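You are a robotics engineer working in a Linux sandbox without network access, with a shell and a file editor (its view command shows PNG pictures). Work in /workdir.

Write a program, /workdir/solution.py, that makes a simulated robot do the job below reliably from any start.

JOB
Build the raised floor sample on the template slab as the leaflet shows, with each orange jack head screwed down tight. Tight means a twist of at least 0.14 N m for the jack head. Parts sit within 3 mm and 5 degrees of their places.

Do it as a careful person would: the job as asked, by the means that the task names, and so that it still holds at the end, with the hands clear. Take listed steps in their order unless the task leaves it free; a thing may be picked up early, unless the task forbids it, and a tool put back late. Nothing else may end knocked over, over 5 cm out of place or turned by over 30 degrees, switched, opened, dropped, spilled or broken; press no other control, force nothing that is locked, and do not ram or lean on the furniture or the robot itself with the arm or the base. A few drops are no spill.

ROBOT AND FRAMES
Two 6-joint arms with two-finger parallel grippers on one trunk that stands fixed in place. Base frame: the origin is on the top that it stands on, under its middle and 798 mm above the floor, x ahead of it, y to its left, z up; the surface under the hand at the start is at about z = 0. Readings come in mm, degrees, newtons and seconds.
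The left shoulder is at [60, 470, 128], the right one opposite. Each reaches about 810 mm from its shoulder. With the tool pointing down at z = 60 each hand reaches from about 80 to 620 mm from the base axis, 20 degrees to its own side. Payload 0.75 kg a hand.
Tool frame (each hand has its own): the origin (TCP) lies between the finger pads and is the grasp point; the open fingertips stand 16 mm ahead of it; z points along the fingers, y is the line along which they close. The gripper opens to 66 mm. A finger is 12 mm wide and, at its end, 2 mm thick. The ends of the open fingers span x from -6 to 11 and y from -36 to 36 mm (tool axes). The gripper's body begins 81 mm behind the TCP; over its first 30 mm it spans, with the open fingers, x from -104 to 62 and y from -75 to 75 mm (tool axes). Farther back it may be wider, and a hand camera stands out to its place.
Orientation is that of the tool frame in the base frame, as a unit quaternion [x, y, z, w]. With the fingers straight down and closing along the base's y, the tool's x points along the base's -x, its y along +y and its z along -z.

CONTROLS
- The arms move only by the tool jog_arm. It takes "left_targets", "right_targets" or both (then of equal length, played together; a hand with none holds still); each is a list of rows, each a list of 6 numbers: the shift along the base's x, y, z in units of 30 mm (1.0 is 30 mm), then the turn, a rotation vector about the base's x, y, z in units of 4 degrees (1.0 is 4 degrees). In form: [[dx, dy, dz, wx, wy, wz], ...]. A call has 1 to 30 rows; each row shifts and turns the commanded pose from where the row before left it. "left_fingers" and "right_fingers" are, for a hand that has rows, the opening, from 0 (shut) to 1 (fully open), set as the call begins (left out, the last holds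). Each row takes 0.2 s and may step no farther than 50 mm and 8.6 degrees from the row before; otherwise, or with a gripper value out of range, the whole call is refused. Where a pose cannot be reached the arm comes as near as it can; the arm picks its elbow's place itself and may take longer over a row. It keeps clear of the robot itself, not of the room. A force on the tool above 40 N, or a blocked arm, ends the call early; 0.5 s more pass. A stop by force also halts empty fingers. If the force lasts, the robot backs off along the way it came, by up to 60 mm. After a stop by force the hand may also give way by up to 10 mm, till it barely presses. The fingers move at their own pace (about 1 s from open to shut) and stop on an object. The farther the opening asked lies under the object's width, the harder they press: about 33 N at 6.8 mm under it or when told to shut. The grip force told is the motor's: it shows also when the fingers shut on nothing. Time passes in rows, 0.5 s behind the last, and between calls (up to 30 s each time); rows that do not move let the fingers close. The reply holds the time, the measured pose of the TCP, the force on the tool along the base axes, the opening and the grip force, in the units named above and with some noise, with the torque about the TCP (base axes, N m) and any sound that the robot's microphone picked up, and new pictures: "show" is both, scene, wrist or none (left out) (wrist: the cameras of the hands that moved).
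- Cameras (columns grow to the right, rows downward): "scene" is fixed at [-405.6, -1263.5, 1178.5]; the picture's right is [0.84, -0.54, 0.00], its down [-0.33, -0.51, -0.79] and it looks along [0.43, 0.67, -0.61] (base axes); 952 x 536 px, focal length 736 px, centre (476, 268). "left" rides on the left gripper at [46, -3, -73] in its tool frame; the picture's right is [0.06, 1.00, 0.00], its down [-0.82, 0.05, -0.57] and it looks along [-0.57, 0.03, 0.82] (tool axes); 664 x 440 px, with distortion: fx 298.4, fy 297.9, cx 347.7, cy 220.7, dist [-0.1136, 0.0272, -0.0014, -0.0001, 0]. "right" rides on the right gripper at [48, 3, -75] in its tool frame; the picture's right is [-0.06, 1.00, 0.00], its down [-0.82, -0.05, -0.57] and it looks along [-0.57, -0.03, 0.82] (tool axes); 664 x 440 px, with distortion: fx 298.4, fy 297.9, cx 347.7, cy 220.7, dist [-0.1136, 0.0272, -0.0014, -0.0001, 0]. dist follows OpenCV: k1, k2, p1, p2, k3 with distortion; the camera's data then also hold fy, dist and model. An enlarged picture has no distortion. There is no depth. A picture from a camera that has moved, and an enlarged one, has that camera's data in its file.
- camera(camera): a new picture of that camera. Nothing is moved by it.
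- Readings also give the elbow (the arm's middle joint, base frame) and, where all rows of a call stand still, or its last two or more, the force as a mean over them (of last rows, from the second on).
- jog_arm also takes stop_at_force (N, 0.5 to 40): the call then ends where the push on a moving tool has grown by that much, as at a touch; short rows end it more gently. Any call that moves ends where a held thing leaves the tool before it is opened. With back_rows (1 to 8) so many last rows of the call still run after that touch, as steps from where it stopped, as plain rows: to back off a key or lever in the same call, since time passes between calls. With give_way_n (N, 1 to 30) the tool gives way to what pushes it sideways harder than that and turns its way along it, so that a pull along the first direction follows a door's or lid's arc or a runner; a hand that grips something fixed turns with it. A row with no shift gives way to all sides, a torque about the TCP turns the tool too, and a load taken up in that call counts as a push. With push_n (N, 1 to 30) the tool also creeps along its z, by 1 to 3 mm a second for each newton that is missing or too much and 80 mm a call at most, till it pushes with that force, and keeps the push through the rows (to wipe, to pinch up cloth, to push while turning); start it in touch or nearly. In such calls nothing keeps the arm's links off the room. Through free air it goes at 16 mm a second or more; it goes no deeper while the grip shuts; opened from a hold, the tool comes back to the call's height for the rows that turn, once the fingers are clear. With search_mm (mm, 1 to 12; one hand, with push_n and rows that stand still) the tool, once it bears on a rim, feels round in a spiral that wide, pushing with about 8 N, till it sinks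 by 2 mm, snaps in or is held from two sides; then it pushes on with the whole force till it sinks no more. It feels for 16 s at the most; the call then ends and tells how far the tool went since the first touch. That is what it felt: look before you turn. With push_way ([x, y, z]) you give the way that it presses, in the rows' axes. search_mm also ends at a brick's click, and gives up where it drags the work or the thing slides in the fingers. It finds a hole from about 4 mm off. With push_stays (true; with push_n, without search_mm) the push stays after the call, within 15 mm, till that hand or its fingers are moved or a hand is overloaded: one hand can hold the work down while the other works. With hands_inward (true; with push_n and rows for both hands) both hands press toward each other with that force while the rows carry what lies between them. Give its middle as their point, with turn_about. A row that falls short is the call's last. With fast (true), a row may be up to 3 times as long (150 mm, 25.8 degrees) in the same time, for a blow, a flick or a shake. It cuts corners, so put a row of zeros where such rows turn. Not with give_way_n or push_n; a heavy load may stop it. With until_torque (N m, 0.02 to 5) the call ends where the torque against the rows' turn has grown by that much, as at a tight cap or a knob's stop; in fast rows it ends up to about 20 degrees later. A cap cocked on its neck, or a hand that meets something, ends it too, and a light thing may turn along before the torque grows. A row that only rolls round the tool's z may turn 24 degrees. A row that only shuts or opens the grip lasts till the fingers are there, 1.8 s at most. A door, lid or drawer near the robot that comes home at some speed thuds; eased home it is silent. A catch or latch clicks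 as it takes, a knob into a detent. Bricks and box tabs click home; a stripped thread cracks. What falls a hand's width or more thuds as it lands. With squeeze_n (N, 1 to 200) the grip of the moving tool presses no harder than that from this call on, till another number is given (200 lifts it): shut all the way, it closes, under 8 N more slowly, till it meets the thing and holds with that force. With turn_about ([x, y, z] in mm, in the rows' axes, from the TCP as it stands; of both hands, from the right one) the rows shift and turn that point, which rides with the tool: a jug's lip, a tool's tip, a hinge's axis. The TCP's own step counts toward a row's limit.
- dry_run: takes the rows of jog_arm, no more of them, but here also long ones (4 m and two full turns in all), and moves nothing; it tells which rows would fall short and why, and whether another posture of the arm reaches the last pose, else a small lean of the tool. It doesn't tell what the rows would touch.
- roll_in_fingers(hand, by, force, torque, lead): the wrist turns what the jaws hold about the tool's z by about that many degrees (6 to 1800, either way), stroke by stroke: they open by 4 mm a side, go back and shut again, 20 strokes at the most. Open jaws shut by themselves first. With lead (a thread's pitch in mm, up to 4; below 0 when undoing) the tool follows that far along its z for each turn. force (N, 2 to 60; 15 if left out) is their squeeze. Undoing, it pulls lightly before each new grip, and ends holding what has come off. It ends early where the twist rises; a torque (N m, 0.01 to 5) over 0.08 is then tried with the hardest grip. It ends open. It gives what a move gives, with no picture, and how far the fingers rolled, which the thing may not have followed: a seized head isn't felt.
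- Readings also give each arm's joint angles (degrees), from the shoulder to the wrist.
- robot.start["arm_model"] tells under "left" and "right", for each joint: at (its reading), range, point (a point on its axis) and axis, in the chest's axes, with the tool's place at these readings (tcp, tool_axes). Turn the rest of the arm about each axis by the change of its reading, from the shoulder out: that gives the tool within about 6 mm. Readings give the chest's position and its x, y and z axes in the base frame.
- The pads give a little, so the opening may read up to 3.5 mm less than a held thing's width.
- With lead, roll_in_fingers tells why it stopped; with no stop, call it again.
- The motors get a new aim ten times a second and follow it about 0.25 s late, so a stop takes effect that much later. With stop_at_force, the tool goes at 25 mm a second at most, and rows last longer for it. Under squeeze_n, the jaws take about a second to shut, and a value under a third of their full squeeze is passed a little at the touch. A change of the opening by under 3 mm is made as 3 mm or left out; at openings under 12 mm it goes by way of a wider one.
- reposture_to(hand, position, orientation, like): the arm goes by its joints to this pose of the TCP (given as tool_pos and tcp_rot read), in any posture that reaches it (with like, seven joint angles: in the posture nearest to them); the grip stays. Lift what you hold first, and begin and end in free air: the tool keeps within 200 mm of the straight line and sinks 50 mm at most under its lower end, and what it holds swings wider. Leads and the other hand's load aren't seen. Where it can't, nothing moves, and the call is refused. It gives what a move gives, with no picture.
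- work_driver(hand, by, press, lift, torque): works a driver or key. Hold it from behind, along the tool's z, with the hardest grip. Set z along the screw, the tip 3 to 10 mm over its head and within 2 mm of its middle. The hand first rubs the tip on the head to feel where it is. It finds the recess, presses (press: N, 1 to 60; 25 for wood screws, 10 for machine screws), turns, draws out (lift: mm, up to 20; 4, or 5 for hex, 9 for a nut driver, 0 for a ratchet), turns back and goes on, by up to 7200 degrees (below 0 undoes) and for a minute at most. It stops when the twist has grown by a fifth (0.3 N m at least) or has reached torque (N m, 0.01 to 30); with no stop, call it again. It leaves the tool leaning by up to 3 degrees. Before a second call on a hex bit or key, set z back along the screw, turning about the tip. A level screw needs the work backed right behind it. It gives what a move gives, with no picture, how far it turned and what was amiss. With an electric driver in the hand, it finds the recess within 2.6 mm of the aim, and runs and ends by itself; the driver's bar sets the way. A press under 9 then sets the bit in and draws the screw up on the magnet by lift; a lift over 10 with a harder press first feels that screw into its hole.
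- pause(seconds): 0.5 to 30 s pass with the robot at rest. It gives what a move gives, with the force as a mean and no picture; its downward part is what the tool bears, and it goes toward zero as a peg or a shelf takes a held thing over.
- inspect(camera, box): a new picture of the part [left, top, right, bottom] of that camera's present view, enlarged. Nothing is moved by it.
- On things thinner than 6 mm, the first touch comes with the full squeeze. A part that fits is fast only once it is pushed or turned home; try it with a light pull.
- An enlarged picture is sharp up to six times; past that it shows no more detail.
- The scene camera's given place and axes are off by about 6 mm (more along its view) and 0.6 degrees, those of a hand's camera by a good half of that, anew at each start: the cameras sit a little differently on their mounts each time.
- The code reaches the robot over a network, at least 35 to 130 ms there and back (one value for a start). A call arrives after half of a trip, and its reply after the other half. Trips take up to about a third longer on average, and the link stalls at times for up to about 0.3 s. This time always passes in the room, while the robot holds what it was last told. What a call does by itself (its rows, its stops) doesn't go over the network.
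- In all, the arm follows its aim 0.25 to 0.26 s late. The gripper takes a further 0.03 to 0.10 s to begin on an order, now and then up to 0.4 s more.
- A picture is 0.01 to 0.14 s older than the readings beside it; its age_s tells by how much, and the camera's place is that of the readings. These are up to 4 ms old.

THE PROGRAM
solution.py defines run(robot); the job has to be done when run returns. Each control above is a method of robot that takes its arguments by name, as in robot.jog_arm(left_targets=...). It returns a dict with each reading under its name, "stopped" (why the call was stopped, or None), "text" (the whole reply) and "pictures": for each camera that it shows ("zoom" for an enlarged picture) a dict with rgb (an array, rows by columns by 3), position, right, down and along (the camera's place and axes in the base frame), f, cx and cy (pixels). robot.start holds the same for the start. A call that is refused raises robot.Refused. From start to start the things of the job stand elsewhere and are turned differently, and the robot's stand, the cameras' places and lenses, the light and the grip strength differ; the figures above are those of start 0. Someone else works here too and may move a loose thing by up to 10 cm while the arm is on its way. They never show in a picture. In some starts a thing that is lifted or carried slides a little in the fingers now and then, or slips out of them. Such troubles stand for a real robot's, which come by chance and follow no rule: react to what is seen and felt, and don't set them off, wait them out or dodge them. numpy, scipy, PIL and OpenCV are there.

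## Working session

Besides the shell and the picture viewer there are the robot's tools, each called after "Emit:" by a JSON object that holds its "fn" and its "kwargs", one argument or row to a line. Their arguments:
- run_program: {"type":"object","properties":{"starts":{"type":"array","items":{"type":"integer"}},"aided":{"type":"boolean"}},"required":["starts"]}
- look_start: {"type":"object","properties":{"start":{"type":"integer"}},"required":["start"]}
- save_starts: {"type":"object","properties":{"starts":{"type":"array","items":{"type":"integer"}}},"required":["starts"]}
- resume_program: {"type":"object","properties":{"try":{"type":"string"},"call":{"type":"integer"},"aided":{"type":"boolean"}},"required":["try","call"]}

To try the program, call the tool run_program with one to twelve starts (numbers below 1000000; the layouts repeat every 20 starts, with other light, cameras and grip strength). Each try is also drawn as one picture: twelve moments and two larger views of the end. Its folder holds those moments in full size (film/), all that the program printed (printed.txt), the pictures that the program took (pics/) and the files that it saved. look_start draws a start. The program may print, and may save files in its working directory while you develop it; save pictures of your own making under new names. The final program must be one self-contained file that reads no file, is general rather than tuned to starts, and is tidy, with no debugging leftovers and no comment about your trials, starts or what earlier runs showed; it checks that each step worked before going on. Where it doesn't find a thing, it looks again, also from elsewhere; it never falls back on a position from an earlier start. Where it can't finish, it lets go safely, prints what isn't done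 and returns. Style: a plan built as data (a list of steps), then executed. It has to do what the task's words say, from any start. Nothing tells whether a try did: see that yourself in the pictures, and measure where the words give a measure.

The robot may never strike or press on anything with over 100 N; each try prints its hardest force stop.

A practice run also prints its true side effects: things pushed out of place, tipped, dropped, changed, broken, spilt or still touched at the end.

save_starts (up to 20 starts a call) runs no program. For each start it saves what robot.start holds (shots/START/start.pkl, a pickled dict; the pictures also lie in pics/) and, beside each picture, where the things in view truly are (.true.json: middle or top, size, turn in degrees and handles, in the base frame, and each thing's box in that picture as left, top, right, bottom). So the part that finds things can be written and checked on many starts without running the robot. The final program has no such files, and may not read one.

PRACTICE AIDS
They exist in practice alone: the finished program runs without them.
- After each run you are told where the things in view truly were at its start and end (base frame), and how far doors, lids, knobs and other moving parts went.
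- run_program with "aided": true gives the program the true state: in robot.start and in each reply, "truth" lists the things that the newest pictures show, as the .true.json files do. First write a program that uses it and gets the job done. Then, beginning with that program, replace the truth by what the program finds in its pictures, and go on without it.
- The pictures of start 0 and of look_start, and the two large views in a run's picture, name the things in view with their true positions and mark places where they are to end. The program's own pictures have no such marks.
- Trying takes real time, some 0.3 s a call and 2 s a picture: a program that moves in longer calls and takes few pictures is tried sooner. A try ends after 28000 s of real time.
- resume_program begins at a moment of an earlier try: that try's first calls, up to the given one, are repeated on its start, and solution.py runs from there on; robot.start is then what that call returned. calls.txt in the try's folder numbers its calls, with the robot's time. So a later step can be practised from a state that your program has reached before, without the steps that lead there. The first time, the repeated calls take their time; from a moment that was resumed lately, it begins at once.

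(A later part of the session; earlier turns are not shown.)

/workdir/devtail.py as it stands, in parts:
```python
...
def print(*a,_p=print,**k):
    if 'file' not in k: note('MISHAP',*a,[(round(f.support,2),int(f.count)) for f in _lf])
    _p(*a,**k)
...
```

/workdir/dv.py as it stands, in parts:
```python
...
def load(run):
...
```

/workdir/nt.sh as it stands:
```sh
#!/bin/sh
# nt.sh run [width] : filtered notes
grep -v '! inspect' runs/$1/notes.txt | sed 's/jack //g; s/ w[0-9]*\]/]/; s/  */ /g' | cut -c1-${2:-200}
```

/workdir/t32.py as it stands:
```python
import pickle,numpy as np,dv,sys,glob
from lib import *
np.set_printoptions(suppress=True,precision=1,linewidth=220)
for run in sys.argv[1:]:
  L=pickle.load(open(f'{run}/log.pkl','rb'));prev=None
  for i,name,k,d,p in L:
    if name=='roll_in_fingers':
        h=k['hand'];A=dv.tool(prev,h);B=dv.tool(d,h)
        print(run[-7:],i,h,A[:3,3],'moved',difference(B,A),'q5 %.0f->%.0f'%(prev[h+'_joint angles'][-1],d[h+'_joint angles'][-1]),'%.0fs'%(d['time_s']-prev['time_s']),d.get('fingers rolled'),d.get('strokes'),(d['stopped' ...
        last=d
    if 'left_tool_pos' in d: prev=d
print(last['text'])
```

```bash
cd /workdir; ./nt.sh 013_start22 230 | grep -v 'search\|refit' | sed -n '20,175p'
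```

```text
[43 t63] slab left 0.69 105
[45 t66] slab left 0.71 150
[45 t66] cal right [ 0. 0.2 -0.7 -2.3 0.6 -1.7 0.3 0.3 -1.1 -0.2 0.2 -0. 1.4 -0.6 0.1 -0.1 0. -0. ] chi 25.83 slab [351.9 -34. 35. 0. -0.8]
[45 t66] cal left [-0. 0.1 -0. -1.9 0.3 1.5 15. 1.4 -0.2 0.1 -0.2 -0.2 3.1 -1.5 6.7 0.1 -0.3 -0.2] chi 18.4 slab [351.9 -34. 35. 0. -0.8]
[45 t66] STEP 1 set foot at (60, 95)
[58 t104] has head [ 316.7 -375.6 11.8 1.2 0. ]
[58 t104] has head [ 488.2 -464.1 9.5 0.2 -0. ]
[58 t104] has floorboard [ 534.3 -147.5 8.4 0.4 89. ]
[58 t104] has batten [358.7 161.6 9.1 1.1 -0.8]
[58 t104] has foot [ 396.5 -373.8 6.7 1.2 0. ]
[58 t104] has foot [398.5 326. 7.5 1.1 10.3]
[58 t104] has head [293.4 368.3 8. 0. 0. ]
[58 t104] has foot [ 525.9 -323.4 7.1 0.8 61.7]
[58 t104] has head [525.1 331.2 8.7 0.7 0. ]
[58 t104] has batten [ 353.7 -228.7 9.1 0.5 -0.7]
[58 t104] has floorboard [536. 159.1 9.9 0.5 96.5]
[58 t104] has foot [388.3 235.4 6.9 0.3 37.4]
[58 t104] way 0.41 left [388.3 235.4 6.9 0.3 37.4] lean 0.27 0.0 yaw -53 -91 grip [ 0. 0. 26.] leeway 44.52 26.92
[65 t117] down [-0.1 0.4 -0.3 0.3 0. -0.1] F 1.3
[67 t120] took 39.1 27.1
[69 t123] held [ 0.1 -0.2 0.6 0.1 -0. 0.1] w 39.1
[69 t123] locate [(0.67, 108)] slab [352.3 -34.4 35. 0. -0.8] corr [-0.1 0.1 0.1 -0.1 -0.1 0. ]
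[83 t134] lower 0.02 -3.2,1.6,23.2,0.2:1 -1.2,0.8,19.9,-0.1:2 -0.5,1.9,16.7,-0.1:1 1.1,0.1,14.8,-0.1:1 -0.2,0.6,11.7,-0.1:1 0.3,0.1,10.9,-0.0:1 0.2,-0.3,9.9,-0.0:2 0.1,-0.2,7.7,-0.0:2 0.1,-0.1,5.9,-0.0:1 -0.1,0.2,3.0,-0.0:1 -0.4,0
[87 t138] locate [(0.79, 159)] slab [352. -33.1 35. 0. -0.9] corr [-0. 0. 0.1 -0. -0.1 -0. ]
[87 t138] measured foot [ 60.7 94.9 -5.9 1.5 -88.5]
[87 t138] STEP 2 set foot at (-60, 95)
[87 t138] way 0.45 left [398.5 326. 7.5 1.1 10.3] lean 1.08 0.0 yaw 10 -91 grip [ 0. 0. 26.] leeway 41.31 40.88
[93 t147] down [ 0.9 -0.3 0.5 0. -0.1 -0.3] F 1.7
[95 t150] took 41.0 27.2
[97 t154] held [-0.1 -0.1 1.1 0.6 0.1 0.2] w 41.0
[97 t154] locate [(0.77, 93)] slab [352. -33.8 35. 0. -0.8] corr [-0. -0. 0. 0. -0. -0.]
[111 t165] lower 0.13 -3.4,2.9,25.3,-0.3:2 -1.8,1.8,22.5,-0.0:2 -1.2,2.4,18.8,0.1:0 1.4,1.7,16.1,0.2:-0 1.5,0.8,14.5,0.2:1 1.2,-2.1,13.4,-0.0:1 0.6,-0.7,10.8,0.2:-1 -0.5,0.1,8.9,-0.3:1 -0.5,0.2,6.8,0.2:0 -0.7,0.3,5.3,-0.3:1 -0.2,-
[115 t170] locate [(0.79, 132)] slab [351.9 -33.8 35. 0. -0.8] corr [-0. -0. -0.2 0. -0. -0. ]
[115 t170] measured foot [-60.5 95.8 -5.6 0.6 -89.7]
[115 t170] STEP 3 set foot at (60, -95)
[115 t170] way 0.46 right [ 396.5 -373.8 6.7 1.2 0. ] lean 1.17 0.0 yaw 0 89 grip [ 0. 0. 26.] leeway 41.52 36.66
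[122 t180] down [-0.2 0. 0.2 0.1 0. 0.3] F 2.1
[124 t183] took 39.1 26.4
[126 t187] held [ 0.5 0.1 0.9 0.9 -0.1 0.5] w 39.1
[126 t187] locate [(0.71, 138)] slab [352. -34. 35. 0. -0.9] corr [-0.1 -0. 0.2 0. -0.1 -0. ]
[137 t196] lower -0.09 -0.6,-2.9,19.5,-0.2:0 -1.2,-0.4,17.3,0.0:1 -0.9,-0.2,14.6,0.0:2 -0.5,0.4,12.5,-0.1:1 0.4,-0.6,10.0,-0.1:1 -0.3,-0.2,8.3,0.1:2 -0.2,0.2,5.7,0.1:0 -0.1,0.2,4.7,0.1:1 -0.1,0.3,1.9,0.1:1 0.5,0.8,0.5,0.1:1 0.3,0.
[141 t199] locate [(0.72, 154)] slab [351.9 -34.3 35. 0. -0.9] corr [-0. 0. 0.1 -0. -0. 0. ]
[141 t199] measured foot [ 59.2 -94.6 -6.3 0.2 89.8]
[141 t199] STEP 4 set foot at (-60, -95)
[141 t199] way 0.48 right [ 525.9 -323.4 7.1 0.8 61.7] lean 0.8 0.0 yaw 62 89 grip [ 0. 0. 26.] leeway 34.66 49.46
[147 t206] down [ 0.7 -0.5 -0.5 0.1 -0.1 -0.3] F 2.2
[149 t209] took 40.9 26.8
[151 t213] held [ 0.6 -0.1 -1. 0.1 -0.5 3.1] w 40.9
[151 t213] locate [(0.71, 138)] slab [351.6 -33.7 35. 0. -0.9] corr [ 0. -0. -0.3 0. 0.1 0. ]
[163 t222] lower -0.36 -1.7,-4.1,18.3,-0.1:1 -1.4,-2.8,15.0,-0.2:-0 -0.7,-2.0,12.1,-0.3:0 -0.2,-1.4,10.0,-0.0:-1 1.1,1.2,9.8,-0.2:0 1.2,2.1,8.4,-0.1:1 0.1,2.9,7.3,0.4:1 -0.3,0.4,4.3,0.1:1 -0.4,-0.4,3.3,0.0:1 -0.6,-0.4,1.6,0.1:2 -0
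[167 t226] locate [(0.73, 177)] slab [352. -34.1 35. 0. -1. ] corr [ 0. -0. -0.3 0.1 0. 0. ]
[167 t226] measured foot [-60.7 -95.4 -6.3 0.5 89.9]
[167 t226] STEP 5 set head at (60, -95)
[167 t226] way 0.25 right [ 488.2 -464.1 9.5 0.2 -0. ] lean 0.17 0.0 yaw 0 119 grip [ 0. 0. 27.] leeway 45.8 38.77
[173 t234] down [ 0.3 0.7 -0.5 -0.1 -0.2 -0.2] F 0.8
[175 t237] took 51.5 27.2
[177 t241] held [ 1.3 -0.4 -4.3 -0.6 0.7 -0. ] w 51.4
[177 t241] locate [(0.73, 155)] slab [351.5 -34.5 35. 0. -0.9] corr [ 0.1 0. -0.4 -0. 0.1 -0. ]
[190 t252] lower -0.06 -5.9,-1.2,25.7,-0.0:-2 -3.1,-0.1,20.2,0.0:1 -1.7,0.2,17.4,0.1:1 -0.3,-0.8,15.1,0.2:2 -0.1,-0.7,12.7,-0.2:1 0.6,-0.0,11.4,-0.2:1 0.6,-0.4,9.2,-0.1:1 0.7,-0.3,7.8,-0.1:1 0.6,-0.1,6.5,-0.1:0 0.9,-0.0,4.2,-0.1:1
[194 t256] locate [(0.75, 142)] slab [351.7 -34.6 35. 0. -0.9] corr [-0. 0.1 -0.2 -0.1 -0. 0. ]
[194 t256] measured head [ 59.6 -96.4 26.6 0.8 119.6]
[194 t256] STEP 6 screw head at (60, -95)
[196 t258] locate [(0.77, 225)] slab [351.3 -34.6 35. 0. -0.9] corr [ 0.1 -0.1 -0.7 0.1 0.1 0. ]
[196 t258] measured head [ 59.5 -96.6 26.8 1.4 119.6]
[201 t263] down [-0.4 -0.4 2.6 0.3 -0.4 0. ] F -0.1
[202 t324] ! roll_in_fingers None {'fingers rolled': 740.0, 'strokes': 5}
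[205 t332] locate [(0.77, 222)] slab [351.5 -34.6 35. 0. -0.9] corr [ 0. -0. -0.6 0. 0. 0. ]
[205 t332] measured head [ 59.3 -96.7 18.8 1.4 119.6]
[205 t332] MISHAP screw head at (60, -95): the head isn't down tight [(0.79, 74), (0.8, 75)]
[209 t336] locate [(0.77, 221)] slab [351.6 -34.6 35. 0. -0.9] corr [ 0. -0. -0.4 0. 0. 0. ]
[209 t336] measured head [ 59.2 -96.7 18.8 1.6 119.6]
[214 t340] down [-0.3 0.3 1.7 0.4 -0.3 0.2] F 1.1
[215 t367] ! roll_in_fingers the twist at the wrist rose to the torque asked for {'fingers rolled': 329.0, 'strokes': 4}
[218 t373] locate [(0.76, 231)] slab [351.3 -34.6 35. 0. -0.9] corr [-0. -0. -0.6 0. -0. -0. ]
[218 t373] measured head [ 59.6 -96. 15.1 1.1 119.6]
[218 t373] STEP 7 set head at (-60, -95)
[218 t373] way 0.05 right [ 316.7 -375.6 11.8 1.2 0. ] lean 1.22 0.0 yaw 30 59 grip [ 0. 0. 27.] leeway 37.03 52.94
[224 t380] down [-0.2 0.8 1. -0.2 -0. -0. ] F 1.7
[226 t383] took 51.5 26.7
[228 t386] held [ 0.3 0. -1.5 0.2 1. -0. ] w 51.5
[228 t386] locate [(0.78, 145)] slab [351.5 -34.1 35. 0. -0.8] corr [ 0. -0. 0.1 0. 0. 0. ]
[241 t397] lower 0.5 0.8,-1.3,20.2,-0.1:1 0.3,-0.2,17.9,-0.1:1 1.2,-0.2,15.8,-0.0:1 0.3,-0.2,14.1,-0.0:1 0.2,0.6,13.8,-0.2:0 -0.2,0.1,11.6,-0.0:1 -0.1,0.2,11.4,0.1:2 0.3,0.6,9.2,0.1:1 0.0,-0.1,6.5,0.1:1 0.2,-0.2,5.3,0.1:1 0.2,-0.2
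[245 t400] locate [(0.78, 160)] slab [351.1 -34.1 35. 0. -0.8] corr [ 0. -0. -0.2 0. 0. 0. ]
[245 t400] measured head [-60.4 -97. 27.6 1.4 60. ]
[245 t400] STEP 8 screw head at (-60, -95)
[247 t402] locate [(0.78, 155)] slab [351.3 -34.2 35. 0. -0.8] corr [ 0.1 0. -0.3 -0. 0.1 -0. ]
[247 t402] measured head [-60.6 -97.6 27.6 2.8 60. ]
[251 t406] down [ 0.5 -0.1 -0.6 -0.1 -0. -0.2] F 1.8
[252 t469] ! roll_in_fingers None {'fingers rolled': 870.0, 'strokes': 6}
[255 t475] locate [(0.77, 149)] slab [351.3 -34.4 35. 0. -0.7] corr [ 0.1 -0. -0.2 0. 0.1 0. ]
[255 t475] measured head [-59.8 -95.2 17.6 0.6 60. ]
[255 t475] MISHAP screw head at (-60, -95): the head isn't down tight [(0.78, 66), (0.78, 66)]
[259 t479] locate [(0.78, 150)] slab [351.4 -34.2 35. 0. -0.8] corr [ 0. 0. -0.3 -0. 0. -0. ]
[259 t479] measured head [-59.4 -95. 18.1 1.4 60. ]
[263 t483] down [-1.3 -0. -0.3 0. -0.1 0.3] F 1.7
[264 t515] ! roll_in_fingers the twist at the wrist rose to the torque asked for {'fingers rolled': 202.0, 'strokes': 4}
[267 t517] locate [(0.78, 152)] slab [351.6 -34.1 35. 0. -0.8] corr [ 0.1 0. -0.3 -0. 0.1 -0. ]
[267 t517] measured head [-60.5 -96.3 15.4 1.6 60. ]
[267 t517] STEP 9 set head at (60, 95)
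[267 t517] way 0.24 left [293.4 368.3 8. 0. 0. ] lean 0.04 0.0 yaw -30 -121 grip [ 0. 0. 27.] leeway 34.36 25.1
[274 t527] down [ 0.2 0.3 0.3 0. -0.1 -0.1] F 1.5
[276 t530] took 51.1 26.8
[278 t534] held [-0.5 -0.4 0.6 -0.4 1.3 0.1] w 51.1
[278 t534] locate [(0.76, 148)] slab [351.8 -33.9 35. 0. -0.9] corr [-0.1 0. 0.7 -0. -0.1 0. ]
[290 t544] lower 0.57 -5.0,6.0,28.2,-0.3:-2 -3.3,4.6,20.0,-0.2:0 -1.5,2.7,16.1,-0.2:1 0.3,2.0,11.7,0.3:1 0.6,1.5,11.6,0.1:1 0.5,-0.5,10.8,-0.1:1 0.0,0.1,7.7,0.0:1 0.3,-0.3,7.2,0.0:2 0.5,-0.6,6.8,0.0:2 0.5,-0.2,4.9,0.1:1 0.3,0.3,1.
[294 t548] locate [(0.72, 158)] slab [352. -33.6 35. 0. -0.8] corr [-0.1 0.1 -0.4 -0.1 -0.1 0. ]
[294 t548] measured head [ 59.6 96.7 27.3 1.3 -119.9]
[294 t548] STEP 10 screw head at (60, 95)
[296 t550] locate [(0.75, 240)] slab [351.9 -33.6 35. 0. -0.8] corr [ 0. 0.1 -0.2 -0.2 0. -0. ]
[296 t550] measured head [ 59.3 97.1 27.6 1.9 -119.9]
[301 t555] down [-0.2 -0.6 1.3 -0.2 -0.1 -0. ] F 1.9
[302 t616] ! roll_in_fingers None {'fingers rolled': 214.0, 'strokes': 5}
[305 t621] locate [(0.76, 235)] slab [351.7 -33.4 35. 0. -0.9] corr [ 0.1 0.2 -0.2 -0.2 0.1 -0. ]
[305 t621] measured head [ 59.5 95.9 24.6 0.4 -119.9]
[305 t621] MISHAP screw head at (60, 95): the head isn't down tight [(0.77, 73), (0.77, 73)]
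[309 t625] locate [(0.75, 232)] slab [351.8 -33.3 35. 0. -0.8] corr [ 0.1 0.2 -0.2 -0.2 0.1 -0. ]
[309 t625] measured head [ 59.4 96.2 24.8 0.7 -119.9]
[313 t629] down [-0.8 1. -2.1 -0.2 0.1 0. ] F -0.3
[314 t696] ! roll_in_fingers None {'fingers rolled': 334.0, 'strokes': 5}
[317 t702] locate [(0.76, 270)] slab [351.7 -33.6 35. 0. -0.9] corr [ 0. 0.2 -0.1 -0.3 0. -0. ]
[317 t702] measured head [ 60.2 96.5 21.5 1.7 -119.9]
[317 t702] MISHAP screw head at (60, 95): the head isn't down tight [(0.76, 70), (0.76, 73)]
[321 t706] locate [(0.76, 236)] slab [351.6 -33.3 35. 0. -0.8] corr [ 0.1 0.2 -0.1 -0.2 0.2 -0. ]
[321 t706] measured head [ 60.2 96. 21.1 1.5 -119.9]
[326 t710] down [ 0. 0.2 -0.8 -0.3 -0.1 0. ] F 0.8
[327 t773] ! roll_in_fingers None {'fingers rolled': 382.0, 'strokes': 5}
[330 t778] locate [(0.76, 237)] slab [351.8 -33.5 35. 0. -0.8] corr [ 0.1 0.2 -0.3 -0.2 0.1 -0. ]
[330 t778] measured head [ 59.7 95.6 16.5 1. -119.9]
[330 t778] MISHAP screw head at (60, 95): the head isn't down tight [(0.73, 67), (0.75, 67)]
[334 t782] locate [(0.75, 238)] slab [351.6 -33.2 35. 0. -0.9] corr [ 0.1 0.1 -0.3 -0.2 0.1 -0. ]
[334 t782] measured head [ 59.8 96. 16.7 2. -119.9]
[339 t787] down [ 0.8 0.2 1.3 -0.4 -0.2 -0.3] F -0.2
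[340 t828] ! roll_in_fingers the twist at the wrist rose to the torque asked for {'fingers rolled': 161.0, 'strokes': 4}
[343 t833] locate [(0.75, 305)] slab [351.9 -33.8 35. 0. -0.8] corr [ 0.1 0.1 -0.3 -0.2 0.1 -0. ]
[343 t833] measured head [ 60. 96.3 15.2 1.3 -119.9]
[343 t833] STEP 11 set head at (-60, 95)
[343 t833] way 0.06 left [525.1 331.2 8.7 0.7 0. ] lean 0.73 0.0 yaw -30 -61 grip [ 0. 0. 27.] leeway 38.0 43.11
[349 t840] down [-0.1 0.6 -0.1 0.1 0.2 0. ] F 2.1
[351 t843] took 51.4 26.7
[353 t847] held [-0.5 -0.4 0. -0.6 1.7 0. ] w 51.4
[353 t847] locate [(0.77, 165)] slab [351.5 -33.6 35. 0. -0.8] corr [-0. 0.3 0.2 -0.2 -0. 0. ]
[368 t859] lower -0.04 -0.4,-0.3,17.4,0.0:0 -0.4,0.2,15.8,0.0:1 0.1,-0.7,15.7,0.0:1 -0.1,-0.4,13.5,0.1:1 1.1,1.0,12.8,0.1:1 0.8,0.1,12.5,0.1:1 -0.1,-0.8,12.0,0.1:1 -0.6,-0.2,10.1,0.1:1 -1.4,-0.5,7.7,0.1:0 -1.6,0.9,5.0,0.2:1 -1.1,-
[372 t863] locate [(0.77, 182)] slab [351.9 -33.3 35. 0. -0.9] corr [ 0. 0.1 0. -0.1 0. -0. ]
[372 t863] measured head [-60.9 95.6 27.3 0.5 -59.8]
[372 t863] STEP 12 screw head at (-60, 95)
[374 t864] locate [(0.78, 168)] slab [351.7 -33.8 35. 0. -0.8] corr [ 0. -0.1 0.2 0.1 0. 0. ]
[374 t864] measured head [-60.7 95.5 27.4 0.6 -59.8]
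[378 t868] down [ 0.5 0.1 1. 0.1 0.2 -0.1] F 2.0
[379 t938] ! roll_in_fingers None {'fingers rolled': 870.0, 'strokes': 6}
[382 t944] locate [(0.78, 180)] slab [351.8 -33.3 35. 0. -0.7] corr [ 0. 0.1 0.2 -0.1 0. -0. ]
[382 t944] measured head [-60.7 95.7 17.7 0.7 -59.8]
[382 t944] MISHAP screw head at (-60, 95): the head isn't down tight [(0.77, 72), (0.76, 73)]
[386 t948] locate [(0.78, 184)] slab [351.7 -33.2 35. 0. -0.7] corr [-0. 0.1 0.5 -0.2 -0.1 0. ]
[386 t948] measured head [-60.3 95.6 17. 1.3 -59.8]
[391 t953] down [ 0.1 0. 3.6 -0.6 -0.2 0.2] F 0.2
[392 t984] ! roll_in_fingers the twist at the wrist rose to the torque asked for {'fingers rolled': 201.0, 'strokes': 4}
```

```bash
cd /workdir; ./nt.sh 013_start22 330 | grep -v 'search' | sed -n '/STEP 13/,$p' | head -70; python3 t32.py runs/013_start2[024] | cut -c1-220 | tail -26
```

```text
[395 t987] STEP 13 set batten at (60, 0)
[395 t987] way 2.3 right [ 353.7 -228.7 9.1 0.5 -0.7] lean 4.68 5.0 yaw -1 89 grip [-13.4 0. 21.2] leeway 36.91 21.62
[402 t998] down [ 0.6 -0.6 -0.4 0.1 0. -0. ] F 2.0
[405 t1000] refit batten 0.84 [ 0.7 0.1 -1. -0. -0.5 0.3]
[405 t1000] held [ 0.7 0.1 -1. -0. -0.5 0.3] w 35.4
[405 t1000] took 35.4 27.3
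[407 t1004] refit batten 0.51 [ 0.1 0. -0. 0.1 0.1 -0. ]
[407 t1004] held [ 0. -0.1 -0. 0.1 -0.1 -0. ] w 35.4
[407 t1004] locate [(0.73, 140)] slab [351.6 -34.1 35. 0. -0.8] corr [-0.3 -0.4 0.6 0.2 -0.2 -0. ]
[422 t1018] lower 0.51 1.3,-1.5,22.9,0.2:0 0.5,-0.3,19.5,0.4:0 0.5,-0.3,18.7,-0.3:-2 -0.5,0.4,18.5,-0.2:1 -0.9,0.3,15.7,-0.3:-0 -0.8,0.3,15.5,-0.3:-0 -0.3,0.5,13.2,-0.2:-1 -0.5,0.5,9.9,-0.4:1 -0.7,0.2,7.5,-0.4:1 -0.5,0.4,7.2,-0.4:0 -0.7,0.4,4.5,-0.3:0 -0.7,0.1,2.2,-0.3:0 -0.5,0.6,0.9,-0.3:1 -0.2,0.8,0.5,-0.3:9
[427 t1023] locate [(0.74, 190)] slab [351.2 -34.5 35. 0. -0.8] corr [-0.1 -0.1 0.7 0.1 -0.1 -0. ]
[427 t1023] refit batten 0.73 [ 0.2 0.5 0.4 -0.2 0.2 -0.3]
[427 t1023] refit batten 0.73 [ 0.2 -0.5 1. 0. 0.1 -0. ]
[427 t1023] measured batten [60.6 1. 49.2 0.3 89.8]
[427 t1023] STEP 14 set batten at (-60, 0)
[427 t1023] way 5.02 left [358.7 161.6 9.1 1.1 -0.8] lean 10.3 10.0 yaw -1 -91 grip [-13.7 0. 21.3] leeway 38.14 34.47
[434 t1034] down [-0.5 -0. 0.1 0. -0.3 0.1] F 1.3
[437 t1037] refit batten 0.81 [ 0.7 0.1 -0.5 0. -0.4 -0. ]
[437 t1037] held [ 0.7 0.1 -0.4 0. -0.4 -0. ] w 35.4
[437 t1037] took 35.4 27.5
[439 t1042] refit batten 0.52 [-0.1 0.3 0. 0.2 -0.1 -0. ]
[439 t1042] held [-0.3 -0.1 0. 0.1 0.2 -0. ] w 35.4
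[439 t1042] locate [(0.72, 141)] slab [351.7 -33.5 35. 0. -0.9] corr [-0.1 0.4 0.5 -0.2 -0.1 0. ]
[457 t1058] lower 0.19 0.4,-0.0,20.2,0.1:0 0.4,0.4,16.8,-0.4:0 0.1,0.6,14.1,-0.0:1 -0.1,0.8,11.6,-0.1:0 -0.1,0.8,10.2,0.0:1 -0.1,0.9,9.5,0.0:0 -0.2,0.9,7.9,-0.0:0 -0.2,0.9,6.7,-0.0:0 -0.0,0.6,6.1,-0.0:1 -0.3,0.7,3.9,-0.0:0 -0.0,0.2,3.4,-0.0:1 -0.3,0.9,1.7,0.0:1 -0.2,0.7,0.3,-0.1:6 0.0,0.2,0.2,-0.1:8
[462 t1063] locate [(0.78, 203)] slab [352. -33.5 35. 0. -0.8] corr [-0.1 0. 0.3 -0. -0.1 0. ]
[462 t1063] refit batten 0.67 [ 0.1 0.2 -0.6 -0.3 0.2 -0. ]
[462 t1063] refit batten 0.66 [ 0. 0.3 -0.1 -0.2 0.3 0. ]
[462 t1063] measured batten [-60.3 0.3 48.2 0.4 -90.1]
[462 t1063] STEP 15 set floorboard at (0, 28.5)
[462 t1063] way 3.0 left [536. 159.1 9.9 0.5 96.5] lean 12.82 12.67 yaw 97 179 grip [ 6.5 0. 21.8] leeway 26.48 20.88
[468 t1074] down [ 0.7 0.2 0.7 -0.1 -0. -0.1] F 1.8
[471 t1078] refit floorboard 0.78 [ 0.3 -0.4 0.2 -0. 0.1 0.1]
[471 t1078] held [-0.4 -0.2 0.2 0.1 0. 0.1] w 54.2
[471 t1078] took 54.2 26.4
[474 t1087] refit floorboard 0.81 [-0.7 -0.2 -0.4 -0.3 0. -0.1]
[474 t1087] held [ 0.7 0.3 -0.4 0.3 -0. -0.1] w 54.2
[474 t1087] locate [(0.8, 133)] slab [351.6 -33.1 35. 0. -0.9] corr [-0.7 0.3 0.3 -0.1 -0.3 0. ]
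[486 t1098] lower 7.47 1.7,-4.5,26.4,0.2:1 1.5,-2.9,11.6,0.7:2 1.4,-2.8,11.7,0.5:3 1.4,-2.8,11.7,0.5:3 1.5,-2.9,11.8,0.5:2 1.5,-2.9,8.4,0.4:4 1.5,-2.7,8.0,0.4:5 1.6,-2.7,7.9,0.4:5 1.6,-2.7,7.9,0.5:6 1.5,-2.7,7.7,0.5:8 1.5,-2.7,7.7,0.5:6 1.5,-2.6,7.5,0.5:10
[491 t1104] locate [(0.79, 181)] slab [351.9 -33.5 35. 0. -0.9] corr [-0.4 0.6 -0.7 -0.4 -0.3 0. ]
[491 t1104] refit floorboard 0.78 [ 0.7 -3. 4.5 -0.6 4.5 1.5]
[491 t1104] refit floorboard 0.78 [-0.8 0.8 0.9 -0.8 3.9 0.8]
[491 t1104] measured floorboard [ 0.5 27.8 86.8 5.6 -178.6]
[491 t1104] press
[510 t1120] lower 15.32 0.2,0.5,15.7,0.2:7 0.2,0.5,15.7,0.1:7 0.2,0.5,15.6,-0.0:8 0.2,0.5,15.6,0.1:4 -0.2,1.1,15.9,0.1:2 -0.2,1.1,15.8,0.1:3 0.4,0.3,15.9,-0.0:6 1.0,-0.6,15.7,-0.0:9 1.0,-0.6,15.6,-0.1:9 1.0,-0.6,15.5,-0.1:9 1.0,-0.6,15.5,-0.0:13 1.1,-0.6,15.3,0.1:16 1.1,-0.7,15.3,0.1:17 1.1,-0.7,15.3,0.2:19
[513 t1123] locate [(0.79, 170)] slab [351.7 -33.7 35. 0. -1. ] corr [-0.6 0.7 -1.2 -0.4 -0.4 0. ]
[513 t1123] refit floorboard 0.77 [ 0.1 -2.3 3.8 -1.1 4.8 1.3]
[513 t1123] refit floorboard 0.8 [-0.4 0.3 -0.4 -0.6 0.2 -0.1]
[513 t1123] measured floorboard [ 0.3 28.2 86.3 5.8 -178.7]
[513 t1123] press
[533 t1140] lower 15.86 -0.7,-0.5,16.3,0.0:6 -0.7,-0.5,16.2,-0.1:9 -0.6,-0.5,16.1,-0.2:10 -0.6,-0.4,16.2,-0.2:7 -0.6,-0.3,16.1,-0.2:12 -0.5,-0.3,16.2,-0.2:6 -0.5,-0.2,16.1,-0.2:9 -0.5,-0.2,16.0,-0.1:8 -0.4,-0.2,16.0,-0.1:13 0.1,-0.6,15.7,-0.1:16 0.3,-0.7,15.7,0.1:16 0.4,-0.7,15.7,0.1:15 0.5,-0.7,15.6,0.1:18 0.6,-0.4,15.9,0.1:21
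[536 t1144] locate [(0.78, 131)] slab [352. -33.1 35. 0. -0.8] corr [-0.6 0.5 -1.1 -0.3 -0.4 0. ]
[536 t1144] refit floorboard 0.79 [-0.2 -1.2 4.4 -0.8 2.9 1.4]
[536 t1144] refit floorboard 0.79 [ 0. 0.3 -1.8 1.1 0.8 -0.4]
[536 t1144] measured floorboard [ -0.2 27.1 83. 3. -178.6]
[536 t1144] MISHAP set floorboard at (0, 28.5): the floorboard doesn't sit in its place [(0.79, 63), (0.79, 98)]
[538 t1147] way 4.09 right [ 352.2 -6. 118. 3. -179.4] lean 16.14 19.0 yaw 1 -1 grip [-0.1 0. 23.6] leeway 22.67 26.0
[541 t1155] refind
[545 t1162] MISHAP set floorboard at (0, 28.5): a floorboard isn't where it was [(0.12, 5), (0.13, 6)]
[560 t1189] has floorboard [ 533.6 -147.5 8.5 0.6 89.1]
[589 t1239] has floorboard [ 533.8 -148.1 8.2 0.5 89. ]
[589 t1239] way 2.75 right [ 533.8 -148.1 8.2 0.5 89. ] lean 12.2 12.67 yaw -91 179 grip [ 6.5 0. 21.8] leeway 22.24 22.25
[595 t1247] down [ 0.1 -0. 0.5 0.1 0. 0.1] F -0.6
[598 t1250] refit floorboard 0.83 [-0.1 -0.4 -0.3 0.4 0.1 -0. ]
[598 t1250] held [-0.4 0.1 -0.3 0.1 -0.4 -0. ] w 54.2
[598 t1250] took 54.2 27.2
[601 t1259] refit floorboard 0.62 [-0.5 -0.1 -0.4 -0.1 0. -0.2]
[601 t1259] held [ 0.5 0.1 -0.5 0.1 -0. -0.2] w 54.2
[601 t1259] locate [(0.57, 86), (0.57, 86)] slab [350.7 -33.9 35. 0. -0.8] corr [-0.4 0.2 -0.9 -0.1 -0.1 0. ]
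[612 t1269] lower 20.97 2.5,3.9,22.3,0.3:2 2.5,3.7,21.2,0.2:5 2.2,2.4,21.3,-0.1:9 1.5,0.8,21.2,-0.2:9 1.2,-0.0,21.0,-0.0:10 0.4,-2.0,20.9,-0.1:6 0.3,-2.1,20.9,-0.1:7 0.3,-2.1,20.9,-0.1:8 0.8,-1.5,20.8,-0.2:12 0.7,-1.1,21.2,-0.2:12 0.9,-0.6,21.0,-0.2:15
[615 t1273] refit floorboard 0.64 [-1.6 -0.2 0.2 -1.3 5.7 0.2]
start24 194 right [ 403.9 -124.    91.8] moved [ -2.5  -0.8  -0.7  -6.5   0.7 154.1] q5 -50->156 62s 920.0 6  w 65.7 [1.5, 1.5, 0.0] [0.08, -0.07, 0.01]
start24 207 right [ 404.  -123.5   79.6] moved [   1.4    2.     2.5    5.2    0.1 -127.8] q5 -50->78 17s 151.0 3 the twist at the wrist ro w 65.7 [1.6, 1.0, 1.7] [-0.07, 0.05, -0.02]
time_s: 353.6
left_tool_pos: [247.0, 441.0, 305.7]
left_tcp_rot: [0.112, 0.993, 0.022, -0.017]
left_wrist_force: [0.2, 0.0, 0.6]
left_mean force: [0.16, -0.09, 0.12]
left_torque: [0.02, 0.0, -0.01]
left_grip_width: 66.1
left_gripper_force: 0.0
left_joint angles: [11.3, -28.6, 0.0, 102.1, -2.5, 108.7, -2.3]
left_elbow: [-29.2, 488.0, 419.8]
right_tool_pos: [405.4, -121.5, 82.1]
right_tcp_rot: [0.271, 0.962, 0.007, 0.019]
right_wrist_force: [1.6, 1.0, 1.7]
right_mean force: [1.55, 1.37, 0.24]
right_torque: [-0.07, 0.05, -0.02]
right_grip_width: 65.7
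right_gripper_force: 0.1
right_joint angles: [45.9, 28.5, 0.0, 77.3, -1.6, 72.4, 77.8]
right_elbow: [196.0, -330.0, 362.9]
chest position: [0.1, 0.2, 128.1]
chest axes: [[1.0, 0.0, 0.0], [0.0, 1.0, 0.0], [0.0, 0.0, 1.0]]
fingers rolled: 151.0
strokes: 3
stopped: the twist at the wrist rose to the torque asked for
```

```bash
cd /workdir; python3 t32.py runs/013_start2[024] | grep '^start' | cut -c1-200; ls runs/013_start22/ ; sed -n '295,306p' runs/013_start22/calls.txt | cut -c1-250
```

```text
start20 252 right [ 403.3 -127.6   94.1] moved [  0.4   2.1  11.7  -0.8   0.8 -18.5] q5 -51->-32 59s 560.0 4 the grip shut on nothing w 10.8 [0.5, -0.2, 2.3] [0.03, 0.03, -0.02]
start20 264 right [ 402.8 -125.7   83.3] moved [  -0.1   -0.8   -1.6   -4.9    3.  -128.9] q5 -50->78 45s 509.0 5 the twist at the wrist ro w 66.0 [-2.3, -2.7, 0.0] [0.05, -0.03, -0.01]
start20 410 right [ 284.7 -126.7   90.2] moved [  -2.4    1.7   -6.5   -4.7    1.6 -157.6] q5 -9->150 65s 1060.0 7  w 65.4 [-1.0, -0.7, -1.0] [-0.01, -0.02, 0.01]
start20 422 right [ 283.2 -126.4   77.6] moved [ -0.1   0.3  -0.3  -0.8   0.1 -24.7] q5 -9->16 14s 25.0 2 the twist at the wrist ro w 65.4 [-0.5, 0.2, 0.2] [-0.01, -0.05, 0.01]
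start22 202 right [ 402.8 -127.3   92.5] moved [ -0.8  -0.1  10.8   3.2  -4.8 158.5] q5 -44->157 61s 740.0 5  w 66.0 [-1.1, -1.3, 0.3] [-0.05, 0.0, 0.03]
start22 215 right [ 402.9 -126.7   83.7] moved [   1.3   -0.4   -1.9   -1.5    4.8 -117. ] q5 -44->72 27s 329.0 4 the twist at the wrist ro w 65.4 [-1.2, -0.6, -0.8] [-0.05, 0.1, 0.01]
start22 252 right [ 283.  -127.1   89.7] moved [   0.1    0.     7.3   -4.7    3.4 -147.7] q5 -2->146 63s 870.0 6  w 65.8 [0.1, 1.4, 0.5] [-0.05, -0.01, 0.03]
start22 264 right [ 281.5 -126.    80.5] moved [ 1.2 -0.3  0.6 -0.7  1.1  7. ] q5 -2->-10 31s 202.0 4 the twist at the wrist ro w 65.6 [-0.1, 0.0, -0.4] [-0.02, -0.03, 0.01]
start22 302 left [404.4  64.4  91.7] moved [   0.8   -0.5   10.8    3.1    1.7 -123.6] q5 -38->-162 60s 214.0 5  w 65.9 [-2.5, 2.6, -0.7] [-0.08, -0.11, -0.03]
start22 314 left [403.9  65.8  85.5] moved [   0.7   -2.1   -5.4    2.8   -0.8 -108.8] q5 -38->-147 67s 334.0 5  w 65.6 [1.2, -1.6, 0.0] [-0.08, -0.07, 0.02]
start22 327 left [404.8  64.6  83.1] moved [  -0.9   -0.6    9.     3.1   -0.5 -107.8] q5 -38->-146 62s 382.0 5  w 65.6 [1.4, -2.6, 1.1] [0.02, 0.05, 0.04]
start22 340 left [405.2  64.3  80.8] moved [ 2.8 -2.1  1.2 -3.5 -0.9 75.4] q5 -38->37 41s 161.0 4 the twist at the wrist ro w 65.8 [0.4, -0.3, 1.5] [0.05, 0.05, 0.01]
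start22 379 left [285.   63.9  91.4] moved [   1.2   -0.7    4.7    3.5    2.1 -147.9] q5 3->-145 70s 870.0 6  w 65.8 [-0.8, 1.2, 0.2] [-0.04, 0.0, 0.01]
start22 392 left [284.4  64.2  83.7] moved [ 0.5 -0.6  1.8 -0.2  0.1 15.7] q5 3->19 30s 201.0 4 the twist at the wrist ro w 66.0 [0.2, -2.1, 1.8] [0.14, 0.02, -0.02]
start24 194 right [ 403.9 -124.    91.8] moved [ -2.5  -0.8  -0.7  -6.5   0.7 154.1] q5 -50->156 62s 920.0 6  w 65.7 [1.5, 1.5, 0.0] [0.08, -0.07, 0.01]
start24 207 right [ 404.  -123.5   79.6] moved [   1.4    2.     2.5    5.2    0.1 -127.8] q5 -50->78 17s 151.0 3 the twist at the wrist ro w 65.7 [1.6, 1.0, 1.7] [-0.07, 0.05, -0.02]
calls.txt
film
film.png
log.pkl
notes.txt
pics
printed.txt
snaps.pkl
solution.py
295 550.2 s jog_arm
296 550.3 s inspect
297 551.7 s jog_arm
298 552.7 s jog_arm
299 553.6 s jog_arm
300 554.6 s jog_arm
301 555.4 s jog_arm
302 615.6 s roll_in_fingers
303 617.2 s jog_arm
304 621.2 s jog_arm
305 621.3 s inspect
306 622.2 s jog_arm
```

```bash
cd /workdir; ./nt.sh 013_start24 260 | sed -n '/STEP 7/,$p' | grep -v 'search [fb]' | head -42; python3 - <<'E'
import pickle,numpy as np
L=pickle.load(open('runs/013_start24/log.pkl','rb'))
for i,n,k,d,p in L:
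    if 216<=i<=224: print(i,n,d.get('time_s'),len(k.get('right_targets',[])),d.get('right_tool_pos'),d.get('right_grip_width'),d.get('stopped'))
E
```

```text
[210 t360] STEP 7 set head at (-60, -95)
[210 t360] way 0.09 right [ 314.4 -409.1 10.2 1.4 0. ] lean 1.44 0.0 yaw 0 61 grip [ 0. 0. 27.] leeway 35.9 52.56
[212 t364] search head 0.83(0.79) [ 313. -408. 36.] t0 | 0.83(0.79) [ 313. -408. 36.] t1
[216 t368] down [ 0.5 -0.6 -0.2 -0.1 0.2 -0.2] F 2.8
[218 t371] took 52.4 9.8
[219 t373] ! jog_arm stopped in row 5 (right hand): the held thing left the tool; the commanded pose is now the measured one {'stopped in row 5 (right hand)': 'the held thing left the tool; the commanded pose is now the measured one'}
[219 t373] MISHAP set head at (-60, -95): the right arm stopped: stopped in row 5 (right hand): the held thing left the tool; the commanded pose is now the measured one [(0.79, 69), (0.79, 69)]
[221 t376] refind
[223 t378] search head 0.77(0.76) [ 243. -388. 34.] t0
[223 t378] way 0.04 right [ 243.7 -388.4 8.7 0.8 15. ] lean 0.77 0.0 yaw 15 61 grip [ 0. 0. 27.] leeway 26.62 52.56
[225 t380] search head 0.73(0.78) [ 244. -388. 35.] t139 | 0.59(0.51) [ 245. -388. 33.] t3
[225 t380] way 0.07 right [ 259.9 -392.7 54.1 139. 126.3] lean 0.0 0.0 yaw 30 61 grip [ 0. 0. 27.] leeway 30.48 52.56
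[225 t380] righting 50.23 right lean 45.0 94.02
[227 t386] search head 0.73(0.78) [ 245. -388. 35.] t138 | 0.73(0.77) [ 245. -388. 35.] t138
[228 t387] ! jog_arm None {'right hand out of reach, approached as far as the arm can': "row 2 (row 2: the arm would meet the robot's body; short by 5.0 mm and 0.0 degrees)"}
[228 t387] MISHAP set head at (-60, -95): the right arm stopped: out of reach [(0.53, 61), (0.77, 87)]
[230 t390] way 0.07 right [ 260.3 -393. 53.4 138.8 126. ] lean 0.0 0.0 yaw 30 61 grip [ 0. 0. 27.] leeway 30.56 52.56
[230 t390] righting 50.01 right lean 45.0 93.84
[232 t392] search head 0.73(0.77) [ 245. -387. 35.] t138 | 0.72(0.77) [ 245. -387. 35.] t138
[233 t393] ! jog_arm None {'right hand out of reach, approached as far as the arm can': "row 2 (row 2: the arm would meet the robot's body; short by 7.0 mm and 0.0 degrees)"}
[233 t393] MISHAP set head at (-60, -95): the right arm stopped: out of reach [(0.54, 64), (0.77, 88)]
[235 t396] way 0.07 right [ 260.3 -392.3 53.4 138.8 126.1] lean 0.0 0.0 yaw 30 61 grip [ 0. 0. 27.] leeway 30.6 52.56
[235 t396] righting 50.04 right lean 45.0 93.85
[237 t397] search head 0.73(0.77) [ 245. -388. 35.] t138 | 0.73(0.76) [ 245. -388. 35.] t138
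[238 t399] ! jog_arm None {'right hand out of reach, approached as far as the arm can': "row 2 (row 2: the arm would meet the robot's body; short by 6.0 mm and 0.0 degrees)"}
[238 t399] MISHAP set head at (-60, -95): the right arm stopped: out of reach [(0.53, 63), (0.77, 91)]
[240 t401] way 0.07 right [ 260.4 -392.6 53.4 138.8 126.1] lean 0.0 0.0 yaw 30 61 grip [ 0. 0. 27.] leeway 30.59 52.56
[240 t401] righting 50.06 right lean 45.0 93.84
[242 t403] search head 0.73(0.77) [ 245. -388. 35.] t138 | 0.73(0.77) [ 245. -388. 35.] t138
[243 t404] ! jog_arm None {'right hand out of reach, approached as far as the arm can': "row 1 (row 1: the arm would meet the robot's body; short by 5.0 mm and 0.0 degrees)"}
[243 t404] MISHAP set head at (-60, -95): the right arm stopped: out of reach [(0.56, 66), (0.77, 88)]
[245 t407] MISHAP Not done: set head at (-60, -95); screw head at (-60, -95); set head at (60, 95); screw head at (60, 95); set head at (-60, 95); screw head at (-60, 95); set batten at (60, 0); set batten at (-60, 0); set floorboard at (0, 28.5); set floorboa
[247 t412] END
216 jog_arm 368.1 1 [319.9, -411.2, 38.3] 65.7 None
217 jog_arm 369.8 1 [319.9, -410.9, 37.8] 51.3 None
218 jog_arm 371.4 5 [313.6, -411.4, 67.7] 52.4 None
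219 jog_arm 372.8 13 [302.0, -342.4, 131.1] 4.9 stopped in row 5 (right hand): the held thing left the tool; the commanded pose is now the measured one
220 jog_arm 374.4 1 [302.5, -342.6, 131.4] 66.1 None
221 jog_arm 376.0 5 [302.3, -342.6, 180.2] 66.1 None
222 jog_arm 377.6 5 [250.6, -368.5, 272.4] 66.1 None
223 inspect None 0 None None None
224 jog_arm 380.0 6 [251.2, -387.2, 97.5] 66.1 None
```

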